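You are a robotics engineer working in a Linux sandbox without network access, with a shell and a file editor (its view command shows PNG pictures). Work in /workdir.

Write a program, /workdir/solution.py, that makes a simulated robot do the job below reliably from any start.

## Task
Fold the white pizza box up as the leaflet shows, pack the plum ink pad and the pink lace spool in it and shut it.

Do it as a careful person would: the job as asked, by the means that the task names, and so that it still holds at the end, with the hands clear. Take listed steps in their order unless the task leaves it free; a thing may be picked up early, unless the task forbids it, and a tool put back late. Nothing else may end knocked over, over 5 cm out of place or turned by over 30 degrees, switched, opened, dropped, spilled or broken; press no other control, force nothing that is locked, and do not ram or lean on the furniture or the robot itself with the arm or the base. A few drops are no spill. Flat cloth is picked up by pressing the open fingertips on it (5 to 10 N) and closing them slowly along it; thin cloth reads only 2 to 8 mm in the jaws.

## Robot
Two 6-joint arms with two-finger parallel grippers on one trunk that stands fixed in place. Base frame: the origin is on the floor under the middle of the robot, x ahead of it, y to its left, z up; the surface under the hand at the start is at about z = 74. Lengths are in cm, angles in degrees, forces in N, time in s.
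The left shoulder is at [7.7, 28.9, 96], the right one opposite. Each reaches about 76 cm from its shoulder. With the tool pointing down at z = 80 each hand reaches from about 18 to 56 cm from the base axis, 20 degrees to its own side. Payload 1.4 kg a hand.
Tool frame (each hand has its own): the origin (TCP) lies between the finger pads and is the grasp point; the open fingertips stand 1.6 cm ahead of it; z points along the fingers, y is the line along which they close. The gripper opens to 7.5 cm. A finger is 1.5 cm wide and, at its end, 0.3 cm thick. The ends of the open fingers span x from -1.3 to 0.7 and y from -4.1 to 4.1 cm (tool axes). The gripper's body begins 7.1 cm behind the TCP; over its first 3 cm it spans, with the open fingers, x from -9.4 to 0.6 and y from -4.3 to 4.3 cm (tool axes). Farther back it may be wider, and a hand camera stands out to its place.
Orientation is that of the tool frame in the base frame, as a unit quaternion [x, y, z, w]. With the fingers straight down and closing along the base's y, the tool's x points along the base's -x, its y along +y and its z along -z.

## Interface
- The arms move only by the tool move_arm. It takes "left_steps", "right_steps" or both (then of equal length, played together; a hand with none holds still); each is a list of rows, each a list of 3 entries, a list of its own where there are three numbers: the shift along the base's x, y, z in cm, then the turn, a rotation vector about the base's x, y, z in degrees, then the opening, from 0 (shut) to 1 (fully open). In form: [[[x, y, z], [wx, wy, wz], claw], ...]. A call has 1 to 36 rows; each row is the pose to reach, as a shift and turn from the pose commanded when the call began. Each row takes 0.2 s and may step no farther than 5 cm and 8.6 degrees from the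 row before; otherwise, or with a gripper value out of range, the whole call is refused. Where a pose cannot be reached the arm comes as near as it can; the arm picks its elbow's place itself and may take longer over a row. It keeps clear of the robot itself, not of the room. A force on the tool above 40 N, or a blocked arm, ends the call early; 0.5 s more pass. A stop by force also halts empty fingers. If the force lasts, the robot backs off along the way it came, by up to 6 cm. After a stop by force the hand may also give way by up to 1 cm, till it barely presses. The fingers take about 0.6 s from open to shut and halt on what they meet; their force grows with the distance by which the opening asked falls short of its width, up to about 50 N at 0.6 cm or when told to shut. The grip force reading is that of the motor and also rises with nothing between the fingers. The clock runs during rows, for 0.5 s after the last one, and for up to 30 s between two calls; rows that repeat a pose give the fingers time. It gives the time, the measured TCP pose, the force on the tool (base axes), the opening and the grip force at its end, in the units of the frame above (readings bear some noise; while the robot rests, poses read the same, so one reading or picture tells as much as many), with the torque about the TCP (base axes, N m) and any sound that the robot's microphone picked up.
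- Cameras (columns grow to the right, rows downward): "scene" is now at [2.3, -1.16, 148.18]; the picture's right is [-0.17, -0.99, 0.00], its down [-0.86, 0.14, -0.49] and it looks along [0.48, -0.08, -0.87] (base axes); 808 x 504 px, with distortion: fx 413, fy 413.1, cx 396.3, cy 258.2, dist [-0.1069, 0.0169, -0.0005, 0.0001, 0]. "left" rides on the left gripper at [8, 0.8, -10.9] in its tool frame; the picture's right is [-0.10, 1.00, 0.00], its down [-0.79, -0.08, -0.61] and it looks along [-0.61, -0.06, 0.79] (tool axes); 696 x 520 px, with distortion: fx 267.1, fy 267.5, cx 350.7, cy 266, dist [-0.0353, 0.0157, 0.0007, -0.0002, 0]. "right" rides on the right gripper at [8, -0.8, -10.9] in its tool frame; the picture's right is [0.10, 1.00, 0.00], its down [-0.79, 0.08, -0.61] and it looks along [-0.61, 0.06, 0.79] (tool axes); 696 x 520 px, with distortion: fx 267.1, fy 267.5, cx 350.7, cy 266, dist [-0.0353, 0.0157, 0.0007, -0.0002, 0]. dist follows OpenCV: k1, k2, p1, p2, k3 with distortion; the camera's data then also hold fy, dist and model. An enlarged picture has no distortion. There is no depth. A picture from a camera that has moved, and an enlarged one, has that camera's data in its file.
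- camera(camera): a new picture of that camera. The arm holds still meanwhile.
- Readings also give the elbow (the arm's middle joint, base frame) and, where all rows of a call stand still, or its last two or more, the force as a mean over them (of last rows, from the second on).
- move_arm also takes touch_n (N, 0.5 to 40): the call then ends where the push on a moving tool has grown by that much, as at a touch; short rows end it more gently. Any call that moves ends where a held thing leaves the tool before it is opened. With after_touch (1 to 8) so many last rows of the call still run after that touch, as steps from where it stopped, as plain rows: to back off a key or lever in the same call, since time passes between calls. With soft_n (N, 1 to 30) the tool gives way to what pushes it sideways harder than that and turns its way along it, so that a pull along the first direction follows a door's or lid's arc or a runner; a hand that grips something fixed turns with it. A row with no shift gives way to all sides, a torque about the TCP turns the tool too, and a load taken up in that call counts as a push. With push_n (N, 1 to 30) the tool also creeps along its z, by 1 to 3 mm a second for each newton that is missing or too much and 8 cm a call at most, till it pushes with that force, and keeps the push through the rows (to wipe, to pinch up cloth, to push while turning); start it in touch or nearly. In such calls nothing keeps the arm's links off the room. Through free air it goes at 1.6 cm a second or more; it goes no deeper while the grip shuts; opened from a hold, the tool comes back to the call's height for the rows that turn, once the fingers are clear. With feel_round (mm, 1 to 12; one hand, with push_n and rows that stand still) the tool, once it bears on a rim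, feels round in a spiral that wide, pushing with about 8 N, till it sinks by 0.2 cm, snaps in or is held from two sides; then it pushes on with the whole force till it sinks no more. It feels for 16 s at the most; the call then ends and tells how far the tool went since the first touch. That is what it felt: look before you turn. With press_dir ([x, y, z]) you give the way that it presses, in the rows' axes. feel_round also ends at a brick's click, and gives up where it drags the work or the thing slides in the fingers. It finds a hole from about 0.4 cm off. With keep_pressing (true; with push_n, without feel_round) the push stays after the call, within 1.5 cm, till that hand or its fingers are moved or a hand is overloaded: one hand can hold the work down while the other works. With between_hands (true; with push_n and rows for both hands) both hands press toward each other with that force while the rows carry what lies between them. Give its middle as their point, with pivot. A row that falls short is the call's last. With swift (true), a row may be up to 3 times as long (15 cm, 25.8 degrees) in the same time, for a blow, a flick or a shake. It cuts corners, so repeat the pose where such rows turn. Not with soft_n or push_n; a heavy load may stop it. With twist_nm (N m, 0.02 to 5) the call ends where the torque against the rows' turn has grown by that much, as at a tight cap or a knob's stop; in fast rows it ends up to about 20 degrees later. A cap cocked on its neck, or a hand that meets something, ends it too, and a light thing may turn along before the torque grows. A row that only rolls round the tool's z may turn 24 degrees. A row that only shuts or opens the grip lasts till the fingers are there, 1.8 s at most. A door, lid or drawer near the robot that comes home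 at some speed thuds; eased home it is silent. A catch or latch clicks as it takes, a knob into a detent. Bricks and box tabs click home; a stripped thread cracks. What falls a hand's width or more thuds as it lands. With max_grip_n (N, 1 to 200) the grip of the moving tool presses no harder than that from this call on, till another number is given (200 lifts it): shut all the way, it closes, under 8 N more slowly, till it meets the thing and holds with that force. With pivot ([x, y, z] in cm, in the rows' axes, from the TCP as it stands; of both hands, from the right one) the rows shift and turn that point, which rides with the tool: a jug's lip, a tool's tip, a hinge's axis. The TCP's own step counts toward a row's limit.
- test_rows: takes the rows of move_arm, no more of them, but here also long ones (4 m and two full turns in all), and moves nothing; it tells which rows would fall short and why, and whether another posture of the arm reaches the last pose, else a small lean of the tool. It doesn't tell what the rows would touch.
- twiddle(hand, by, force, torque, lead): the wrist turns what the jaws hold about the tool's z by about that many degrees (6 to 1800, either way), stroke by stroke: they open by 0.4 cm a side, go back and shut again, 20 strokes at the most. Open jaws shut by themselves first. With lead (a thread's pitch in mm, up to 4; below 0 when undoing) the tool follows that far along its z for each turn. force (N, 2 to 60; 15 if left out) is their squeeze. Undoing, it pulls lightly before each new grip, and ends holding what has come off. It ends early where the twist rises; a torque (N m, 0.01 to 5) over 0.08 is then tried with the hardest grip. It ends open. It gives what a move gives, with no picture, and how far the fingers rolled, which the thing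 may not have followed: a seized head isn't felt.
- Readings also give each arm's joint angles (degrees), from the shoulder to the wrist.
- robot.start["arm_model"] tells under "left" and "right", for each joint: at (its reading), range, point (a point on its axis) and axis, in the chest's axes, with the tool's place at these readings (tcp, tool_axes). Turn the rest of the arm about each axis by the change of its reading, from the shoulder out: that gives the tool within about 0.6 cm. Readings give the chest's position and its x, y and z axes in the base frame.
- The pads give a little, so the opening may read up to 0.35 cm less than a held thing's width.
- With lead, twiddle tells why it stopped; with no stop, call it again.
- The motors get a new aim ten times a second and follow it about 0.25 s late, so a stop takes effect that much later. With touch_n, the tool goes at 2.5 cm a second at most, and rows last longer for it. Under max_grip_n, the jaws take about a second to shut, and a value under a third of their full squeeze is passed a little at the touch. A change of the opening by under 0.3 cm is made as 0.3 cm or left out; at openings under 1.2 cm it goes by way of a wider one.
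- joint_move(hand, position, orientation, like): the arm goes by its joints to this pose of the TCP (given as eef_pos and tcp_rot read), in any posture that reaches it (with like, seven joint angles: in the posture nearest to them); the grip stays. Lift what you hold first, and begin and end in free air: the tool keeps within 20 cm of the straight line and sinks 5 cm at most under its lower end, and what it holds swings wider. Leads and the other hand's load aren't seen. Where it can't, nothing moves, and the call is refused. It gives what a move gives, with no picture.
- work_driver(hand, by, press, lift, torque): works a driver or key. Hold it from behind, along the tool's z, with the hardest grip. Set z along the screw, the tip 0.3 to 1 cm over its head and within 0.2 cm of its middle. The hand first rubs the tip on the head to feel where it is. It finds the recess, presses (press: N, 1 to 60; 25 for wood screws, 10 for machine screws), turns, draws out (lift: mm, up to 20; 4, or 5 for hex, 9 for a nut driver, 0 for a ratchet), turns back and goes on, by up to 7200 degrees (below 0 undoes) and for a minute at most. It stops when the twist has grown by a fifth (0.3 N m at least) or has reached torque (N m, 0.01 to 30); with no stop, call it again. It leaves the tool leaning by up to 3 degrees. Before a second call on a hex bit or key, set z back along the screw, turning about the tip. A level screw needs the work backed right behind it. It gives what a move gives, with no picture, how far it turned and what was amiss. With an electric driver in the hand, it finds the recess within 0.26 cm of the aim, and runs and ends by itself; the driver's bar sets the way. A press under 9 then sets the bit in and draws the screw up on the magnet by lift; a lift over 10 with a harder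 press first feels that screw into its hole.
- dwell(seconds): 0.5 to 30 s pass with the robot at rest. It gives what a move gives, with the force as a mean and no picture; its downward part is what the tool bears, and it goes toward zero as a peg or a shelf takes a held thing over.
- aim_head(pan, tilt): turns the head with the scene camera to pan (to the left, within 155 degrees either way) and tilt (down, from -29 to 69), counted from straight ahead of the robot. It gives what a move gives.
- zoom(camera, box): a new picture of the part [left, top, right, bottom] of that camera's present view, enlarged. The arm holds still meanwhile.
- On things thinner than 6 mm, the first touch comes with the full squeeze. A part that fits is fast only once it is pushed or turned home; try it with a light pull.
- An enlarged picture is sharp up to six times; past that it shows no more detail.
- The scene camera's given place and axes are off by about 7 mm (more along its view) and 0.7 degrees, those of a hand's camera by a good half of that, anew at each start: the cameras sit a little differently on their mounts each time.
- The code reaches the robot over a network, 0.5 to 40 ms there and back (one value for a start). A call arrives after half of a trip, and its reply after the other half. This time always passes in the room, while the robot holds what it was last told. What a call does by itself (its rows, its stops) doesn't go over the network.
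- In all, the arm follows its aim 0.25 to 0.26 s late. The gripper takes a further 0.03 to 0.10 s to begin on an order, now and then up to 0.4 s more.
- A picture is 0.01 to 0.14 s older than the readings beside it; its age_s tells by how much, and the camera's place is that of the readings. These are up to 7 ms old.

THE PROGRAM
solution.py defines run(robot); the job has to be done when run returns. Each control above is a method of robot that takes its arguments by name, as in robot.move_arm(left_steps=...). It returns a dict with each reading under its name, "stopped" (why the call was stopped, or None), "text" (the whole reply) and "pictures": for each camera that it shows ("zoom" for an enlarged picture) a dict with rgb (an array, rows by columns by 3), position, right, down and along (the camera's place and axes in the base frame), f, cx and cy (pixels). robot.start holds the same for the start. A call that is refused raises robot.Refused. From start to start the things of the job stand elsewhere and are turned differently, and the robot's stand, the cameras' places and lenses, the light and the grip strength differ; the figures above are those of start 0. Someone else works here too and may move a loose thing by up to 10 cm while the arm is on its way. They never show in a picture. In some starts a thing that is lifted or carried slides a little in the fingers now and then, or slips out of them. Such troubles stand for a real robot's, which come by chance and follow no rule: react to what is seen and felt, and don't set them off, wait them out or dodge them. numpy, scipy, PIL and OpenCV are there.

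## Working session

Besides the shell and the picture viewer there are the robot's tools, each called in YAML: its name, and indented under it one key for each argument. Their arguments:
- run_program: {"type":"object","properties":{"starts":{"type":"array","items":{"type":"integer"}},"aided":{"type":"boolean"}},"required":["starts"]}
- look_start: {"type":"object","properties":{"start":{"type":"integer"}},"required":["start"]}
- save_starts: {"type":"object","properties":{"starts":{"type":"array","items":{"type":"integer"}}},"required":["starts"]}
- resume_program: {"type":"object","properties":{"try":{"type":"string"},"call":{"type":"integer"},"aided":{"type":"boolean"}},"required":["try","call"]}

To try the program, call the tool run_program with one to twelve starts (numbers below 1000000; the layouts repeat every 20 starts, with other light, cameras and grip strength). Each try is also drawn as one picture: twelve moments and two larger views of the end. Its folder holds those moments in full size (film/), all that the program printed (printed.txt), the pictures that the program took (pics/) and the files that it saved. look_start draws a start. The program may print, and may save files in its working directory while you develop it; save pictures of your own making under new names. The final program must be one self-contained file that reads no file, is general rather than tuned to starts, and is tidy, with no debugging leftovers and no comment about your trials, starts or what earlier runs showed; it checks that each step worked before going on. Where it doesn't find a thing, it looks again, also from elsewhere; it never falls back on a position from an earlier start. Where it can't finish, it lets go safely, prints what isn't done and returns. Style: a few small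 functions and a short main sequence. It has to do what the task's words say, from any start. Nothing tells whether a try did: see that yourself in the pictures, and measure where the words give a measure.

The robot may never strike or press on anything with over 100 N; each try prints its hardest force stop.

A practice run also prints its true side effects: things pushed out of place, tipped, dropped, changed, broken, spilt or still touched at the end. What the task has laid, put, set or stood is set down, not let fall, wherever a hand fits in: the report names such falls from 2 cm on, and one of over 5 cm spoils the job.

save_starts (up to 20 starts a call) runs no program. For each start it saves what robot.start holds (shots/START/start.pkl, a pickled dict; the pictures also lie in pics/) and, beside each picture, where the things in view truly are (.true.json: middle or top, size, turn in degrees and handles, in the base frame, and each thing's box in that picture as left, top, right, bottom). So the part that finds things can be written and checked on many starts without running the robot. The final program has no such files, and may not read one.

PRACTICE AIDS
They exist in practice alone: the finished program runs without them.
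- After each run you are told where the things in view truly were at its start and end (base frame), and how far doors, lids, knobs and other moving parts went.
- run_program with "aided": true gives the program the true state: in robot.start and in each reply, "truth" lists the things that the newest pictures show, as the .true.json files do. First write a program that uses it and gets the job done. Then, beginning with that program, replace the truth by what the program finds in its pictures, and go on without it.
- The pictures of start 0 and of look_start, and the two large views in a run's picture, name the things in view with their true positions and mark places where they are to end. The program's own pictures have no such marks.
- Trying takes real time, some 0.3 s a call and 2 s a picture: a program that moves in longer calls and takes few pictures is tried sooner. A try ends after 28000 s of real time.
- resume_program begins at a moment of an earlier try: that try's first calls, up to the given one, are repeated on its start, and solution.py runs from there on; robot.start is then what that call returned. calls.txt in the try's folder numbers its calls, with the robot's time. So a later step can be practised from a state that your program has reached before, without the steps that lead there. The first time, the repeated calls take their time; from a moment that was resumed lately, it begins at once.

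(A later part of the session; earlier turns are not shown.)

```bash
cd /workdir && ls runs | tail -30 && cat runs/128_start4005/printed.txt && cat runs/128_start4015/printed.txt
```

```text
123_start255
123_start256
123_start257
124_start246
125_start246
126_start246
127_start258
127_start259
127_start260
127_start261
127_start262
127_start264
127_start266
127_start270
127_start272
127_start273
127_start276
127_start286
128_start4001
128_start4002
128_start4003
128_start4005
128_start4007
128_start4008
128_start4009
128_start4011
128_start4014
128_start4015
128_start4016
128_start4017
Not done: pack the plum ink pad, and what comes after it.
Broke off an attempt to stand the near side up: out of reach, approached as far as the arm can: row 25 (row 25: the arm would meet the robot's body; short by 0.9 cm and 0.0 degrees)
Broke off an attempt to raise the front wall: stopped in row 7 (left hand): the force on the tool passed its limit at 40 N (the readings are from after the stop); the commanded pose is now the measured one
Broke off an attempt to raise the front wall: stopped in row 8 (left hand): the force on the tool passed its limit at 40 N (the readings are from after the stop); the commanded pose is now the measured one
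Broke off an attempt to raise the front wall: stopped in row 7 (left hand): the force on the tool passed its limit at 40 N (the readings are from after the stop); the commanded pose is now the measured one
Broke off an attempt to raise the front wall: stopped in row 8 (left hand): the force on the tool passed its limit at 40 N (the readings are from after the stop); the commanded pose is now the measured one
Broke off an attempt to raise the front wall: stopped in row 7 (left hand): the force on the tool passed its limit at 40 N (the readings are from after the stop); the commanded pose is now the measured one
Broke off an attempt to raise the front wall: stopped in row 7 (left hand): the force on the tool passed its limit at 40 N (the readings are from after the stop); the commanded pose is now the measured one
Broke off an attempt to raise the front wall: stopped in row 8 (left hand): the force on the tool passed its limit at 40 N (the readings are from after the stop); the commanded pose is now the measured one
Not done: raise the front wall, and what comes after it.
```

```bash
cd /workdir && cat src/f_packing.py src/g_main.py
```

```text
# ---------------------------------------------------------------- the items

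SPOTS = {PAD.name: (2.6, 2.1), SPOOL.name: (-2.6, -3.8)}
LANE = ((-16.5, -32.0), (-16.0, -5.0))     # the way past the lid
GRIP_HEIGHT, LOOK_HEIGHT = 0.4, 5.3


def top_of(item, place):
    return item.rim @ turn(place[2] * UP).T + [*place[:2], TABLE + item.height]


def in_box_frame(cell, points):
    return (points - cell.box[0]) @ cell.box[1]


def is_packed(cell, item, place):
    """Whether the item lies in the tray, clear of where the wings and the flap come down."""
    u, v, _ = in_box_frame(cell, top_of(item, place)).T
    return abs(u).max() < 7.4 and v.min() > -8.2 and v.max() < 6.2


def hand_view(cell, hand):
    cam = Camera(cell.call("camera", camera=hand)["pictures"][hand])
    return cell.model[hand].camera(cam, cell.read(hand))


def views(cell, item):
    """Pictures of the item's side of the table, then of the rest of it, then from the hands."""
    s = SIGN[item.hand]
    for sides in ((12 * s, 52 * s), (-22, 22), (-12 * s, -52 * s)):
        yield cell.picture(np.array([(x, y, TABLE) for x in (22, 62) for y in sides]))
    for hand, way in (("left", cell.way((0, 4, 15), attitude(90, 10), OPEN)),
                      (item.hand, way_in(WORLD, (36, 38 * s, 17), attitude(180, 10), OPEN))):
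        cell.go(hand, cell.swing(hand, way) + [way])
        view = hand_view(cell, hand)
        cell.park(hand)
        yield view


def locate(cell, item):
    """Finds an item, and notes it as something to keep clear of unless it lies in the tray."""
    cell.items.pop(item.name, None)
    for view in views(cell, item):
        place = find_item(view, item)
        if place is not None:
            if abs(in_box_frame(cell, top_of(item, place).mean(0))).max() > 8.6:
                cell.items[item.name] = (item, place)
            return place
    raise Stopped(f"the {item.name} is not in sight")


def in_the_way(cell):
    """Points on what stands up from the table: the box's walls, its lid and the loose items."""
    points = np.vstack([skin_of(cell.box, cell.angles), *(top_of(*known) for known in cell.items.values())])
    return np.vstack([points[points[:, 2] > TABLE + 0.7], np.zeros(3)])


def room_among(things, hand, postures, opening):
    return gap_between(spheres(hand, postures, opening), (things, 0))


def over(R, place, w, opening=0.0):
    """The pads' middle over this place, the fingertips w above the table."""
    return way_in(WORLD, (*place[:2] + 0.9 * R[:2, 0], w), R, opening)


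def attitude_for(cell, item, place, opening, leans=(0, 12, 24)):
    """An attitude, as upright as may be, in which the hand has reach and room to come down on the item at this place."""
    def reach(R):
        told = joints(hand, *cell.model[hand].order(over(R, place, LOOK_HEIGHT)))
        return min(*within_limits(told), told[2] - BENT + 10)

    def merit(R):
        descent = [joints(hand, *over(R, place, w)[:2]) for w in (GRIP_HEIGHT, 2.5, 5, 8)]
        return min(reach(R) / 24, room_among(things, hand, descent, opening), 0.5) - abs(R[2, :2]) @ (0.2, 0.35)

    hand, things = item.hand, in_the_way(cell)
    own, turns = ((place[2] + 90) % 180 - 90, (90, 270)) if item is PAD else (0, (90, 120, 150, 60, 180, 30))
    options = [attitude(own + SIGN[hand] * more, lean, tilt) for lean in leans for tilt in (0, 5, -5, 10, -10) for more in turns]
    if max(map(reach, options)) <= 0:
        raise Stopped(f"the hand does not reach the {item.name}'s place")
    return max((R for R in options if reach(R) > 0), key=merit)


def way_up(cell, hand, way):
    """Way points up from this one to where the hand can swing past the box to its parking place."""
    things, rest, ways = in_the_way(cell), joints(hand, *parked(hand)[:2]), []
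    for up in (7, 10, 13, 16, 20):
        ways.append(cell.in_reach(hand, way._replace(p=way.p + up * UP)))
        if room_among(things, hand, np.linspace(joints(hand, *ways[-1][:2]), rest, 16), way.opening) > 2:
            break
    return ways


def pick(cell, item):
    """Grips an item, after a close look at it. Returns its place and the hand's attitude."""
    hand, place = item.hand, locate(cell, item)
    cell.items.pop(item.name, None)
    for _ in range(4):
        R = attitude_for(cell, item, place, OPEN)
        down = way_up(cell, hand, over(R, place, 1, OPEN))[::-1]
        cell.go(hand, cell.swing(hand, down[0]) + down + [over(R, place, LOOK_HEIGHT, OPEN)] * 2)
        before, place = place, find_item(hand_view(cell, hand), item, place)
        if place is None:
            raise Stopped(f"the {item.name} is gone")
        if math.dist(place[:2], before[:2]) < 1.5:
            break
    if item is PAD:
        R = turn(((place[2] - before[2] + 90) % 180 - 90) * UP) @ R
    cell.go(hand, [over(R, place, w, OPEN) for w in (3.5, GRIP_HEIGHT, GRIP_HEIGHT)], cm=1)
    cell.go(hand, [over(R, place, GRIP_HEIGHT)] * 7, max_grip_n=14)
    cell.check_grip(hand, item.name, item.width)
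    return place, R


def low_route(cell, item, stops, first, last):
    """Way points along these stops, just high enough to clear what is in the way; the hand turns from first to last."""
    def roll_at(R, place):
        return joints(hand, *over(R, place, 1)[:2])[5]

    hand, things, ways = item.hand, in_the_way(cell), []
    places = np.vstack([np.linspace(a, b, int(math.dist(a, b) / 1.5) + 2) for a, b in zip(stops, stops[1:])])
    for place, roll in zip(places, np.linspace(roll_at(first, stops[0]), roll_at(last, stops[-1]), len(places))):
        R = turn(SIGN[hand] * (roll - roll_at(last, place)) * UP) @ last
        below = things[np.linalg.norm(things[:, :2] - place, axis=1) < item.rim.max() + 2.8, 2] - TABLE
        w = below.max(initial=np.interp(place[0], (26, 30), (4.8, 2))) + 1.3 + GRIP_HEIGHT    # higher near the trunk
        while w < 20 and room_among(things, hand, [joints(hand, *over(R, place, w)[:2])], item.width) < 1.2:
            w += 1
        ways.append(over(R, place, w))
    return [cell.in_reach(hand, way) for way in (ways[0]._replace(R=first), *ways)]


def bring(cell, item, start, R, stops, end, level):
    """Carries the item that is held from start by the stops to end, and sets it down there."""
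    hand, opening, cell.in_hand = item.hand, item.width + 1.3, item
    lean = math.degrees(math.atan2(-R[2, 0], -R[2, 2]))    # kept, so that the item stays level
    last = over(attitude_for(cell, item, end, opening, [lean]), end, GRIP_HEIGHT + level)
    cell.go(hand, low_route(cell, item, [start[:2], *stops, end[:2]], R, last.R), cm=2)
    cell.check_grip(hand, item.name, item.width)
    cell.go(hand, [last._replace(p=last.p + 0.8 * UP)], cm=1.5)
    cell.check_grip(hand, item.name, item.width)
    cell.go(hand, [last._replace(force=-3 * UP)] * 2, cm=0.4)
    loose, cell.in_hand = last._replace(opening=opening), None
    cell.go(hand, [loose] * 4 + way_up(cell, hand, loose), cm=2)
    cell.park(hand)


def put_aside(cell, item):
    """Moves an item that lies where the blank is to be folded to a bare spot beside that."""
    start, R = pick(cell, item)
    x, y = GRID[..., 0], SIGN[item.hand] * GRID[..., 1]
    merit = np.minimum(cell.bare, 6) - 0.03 * abs(x - start[0]) - abs(y - item.keep_off - 6) / 4
    merit[(x > 52) | (x < max(cell.table_edge + 4, 28))] -= 9
    bring(cell, item, start, R, [], np.array([*GRID[np.unravel_index(merit.argmax(), merit.shape)][:2], 0]), 0)


def try_packing(cell):
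    """The poses that packing passes through; the weight of the item keeps them over the table."""
    for item in (PAD, SPOOL):
        stops = [(*stop, 6) for stop in LANE if item is SPOOL] + [(*SPOTS[item.name], 1)]
        cell.go(item.hand, [cell.way(stop, attitude(90 * SIGN[item.hand]), OPEN, force=-4 * UP) for stop in stops])
        cell.park(item.hand)


def pack(cell, item):
    cell.in_hand = None
    start, R = pick(cell, item)
    u, v, _ = in_box_frame(cell, top_of(item, start).mean(0))
    stops = [*(LANE[int(u < -12):] if v < -9 else ()), SPOTS[item.name]]
    *stops, end = ((cell.box[0] + cell.box[1] @ (*stop, 0))[:2] for stop in stops)
    bring(cell, item, start, R, stops, np.array([*end, place_of(cell.box)[2]]), CARD)


# ---------------------------------------------------------------- the job

Step = namedtuple("Step", "what act limits clicks", defaults=[0])


def tray_stages():
    """Steps in groups; within a group, a step that fails may call for an earlier one again."""
    for s in (-1, 1):
        yield [Step(f"crease the {SIDE[s]} side", partial(crease_side, s=s), {SIDE[s]: (7.5 + 1.5 * s, 125)})]
    for s, side in SIDE.items():
        yield [Step(f"bend the {side} side", partial(bend_side, s=s), {side: (22, 125)}),
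               Step(f"stand the {side} side up", partial(raise_side, s=s), {side: (89.3, 105)})]
    for hand in HANDS:
        for s in SIDE:
            yield [Step(f"fold the {ear_name(s, hand)} in", partial(fold_ear, s=s, hand=hand), {ear_name(s, hand): (74, 110)})]
    yield [Step("lift the front", lift_front, {"front+inner": (8, 250)}),
           Step("raise the front wall", raise_front, {"front": (25, 125), "front+front+inner": (76, 400)}),
           Step("lock the inner wall", roll_front, {"front": (84, 96)}, clicks=1)]


WING_STEPS = [Step(f"fold the {SIDE[s]} wing in", partial(fold_wing, s=s), {SIDE[s] + " wing": (83, 110)}) for s in (-1, 1)]
LID_STEPS = [Step("raise the back wall", raise_back, {"back": (20, 100), "back+lid": (30, 200)}), *WING_STEPS,
             Step("fold the flap in", fold_flap, {"flap": (50, 125)})]
SHUT = Step("shut the lid", shut, {"back": (78, 100), "back+lid": (175, 200)})


def back_off(cell, hand, aside):
    """Eases the hand, opens it a little and draws it back, so far aside from the other hand."""
    p, R = cell.model[hand].tool(joints(hand, *cell.read(hand)))
    here = Way(p + 0.2 * UP + aside * unit((p - cell.read(OTHER[hand])[0]) * [1, 1, 0]), R, cell.width(hand), TIP, np.zeros(3))
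    loose = here._replace(opening=min(here.opening + 2, OPEN))
    back = cell.in_reach(hand, loose._replace(p=here.p - 7 * R[:, 2] + UP))
    raised = Way(*links(hand, joints(hand, *back[:2]) - [0, 14, 0, 0, 0, 0])[:2], *loose[2:])
    if math.dist(p, parked(hand).p) > 5:
        cell.go(hand, [here, loose, loose, loose, back] + [raised] * int(back.p[2] < TABLE + 17), cm=2)


def withdraw(cell):
    """Lets go of whatever the hands hold and takes them away, last the one that holds the box."""
    holder = cell.hold.hand if cell.hold else "left"
    for hand in (OTHER[holder], holder):
        for aside in (0, 3):
            with suppress(Stopped):
                back_off(cell, hand, aside)
            with suppress(Stopped):
                cell.park(hand)
                break
    cell.hold = cell.pinch = None


def break_off(cell, what, why):
    print(f"Broke off an attempt to {what}: {why}")
    withdraw(cell)


def is_done(cell, step):
    return cell.clicks >= step.clicks and all(low <= sum(cell.angles[name] for name in names.split("+")) <= high
                                              for names, (low, high) in step.limits.items())


def make_room(cell, act, **options):
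    """Brings the box to where the arms have room for an act."""
    for _ in range(4):
        place = Rehearsal(cell, act, **options).best_place()
        if abs((place - place_of(cell.box)) * [1, 1, 0.4]).max() < 1:
            return
        carry(cell, place)


def try_step(cell, step, attempt, refusals):
    """Makes one attempt at a step; returns why it was stopped, if it was."""
    act = partial(step.act, attempt=attempt)
    try:
        make_room(cell, act, refusals=refusals)
        act(cell)
        return ""
    except Stopped as why:
        break_off(cell, step.what, why)
        with suppress(Stopped):
            cell.look(*dict.fromkeys("+".join(step.limits).split("+")))
        return str(why)


def achieve(cell, steps):
    """Works toward the last of these steps, always at the first one that is not seen to be done."""
    attempts, refusals = Counter(), ""
    while not is_done(cell, steps[-1]):
        step = next(step for step in steps if not is_done(cell, step))
        if attempts[step.what] == 7:
            raise Unfinished(step.what)
        refusals += try_step(cell, step, min(attempts[step.what], 3), refusals)
        attempts[step.what] += 1


def persist(cell, what, attempt):
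    """Repeats an attempt till it says that it has worked."""
    for _ in range(5):
        try:
            if attempt():
                return
        except Stopped as why:
            break_off(cell, what, why)
    raise Unfinished(what)


def clear_away(cell, item):
    if SIGN[item.hand] * locate(cell, item)[1] > item.keep_off:
        return True
    put_aside(cell, item)
    return False


def stow(cell, item):
    if not cell.pinch:
        cell.look("back", "lid")
        if is_packed(cell, item, locate(cell, item)) and cell.in_hand is not item:    # what slipped in is set down anew
            return True
    make_room(cell, try_packing, berth=8)
    release_wall(cell)
    pack(cell, item)
    return False


def prepare(cell):
    persist(cell, "find the flat box", partial(survey, cell))
    for hand in HANDS:
        persist(cell, f"measure the {hand} arm", partial(calibrate, cell, hand))
    for item in (PAD, SPOOL):
        persist(cell, f"move the {item.name} out of the way", partial(clear_away, cell, item))


def do_job(cell):
    for steps in (*tray_stages(), LID_STEPS):
        achieve(cell, steps)
    for item in (PAD, SPOOL, PAD):    # packing the second may have upset the first
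        persist(cell, f"pack the {item.name}", partial(stow, cell, item))
    achieve(cell, [*WING_STEPS, SHUT])


def run(robot):
    cell = Cell(robot)
    try:
        prepare(cell)
        do_job(cell)
    except Unfinished as step:
        withdraw(cell)
        print(f"Not done: {step}, and what comes after it.")
```

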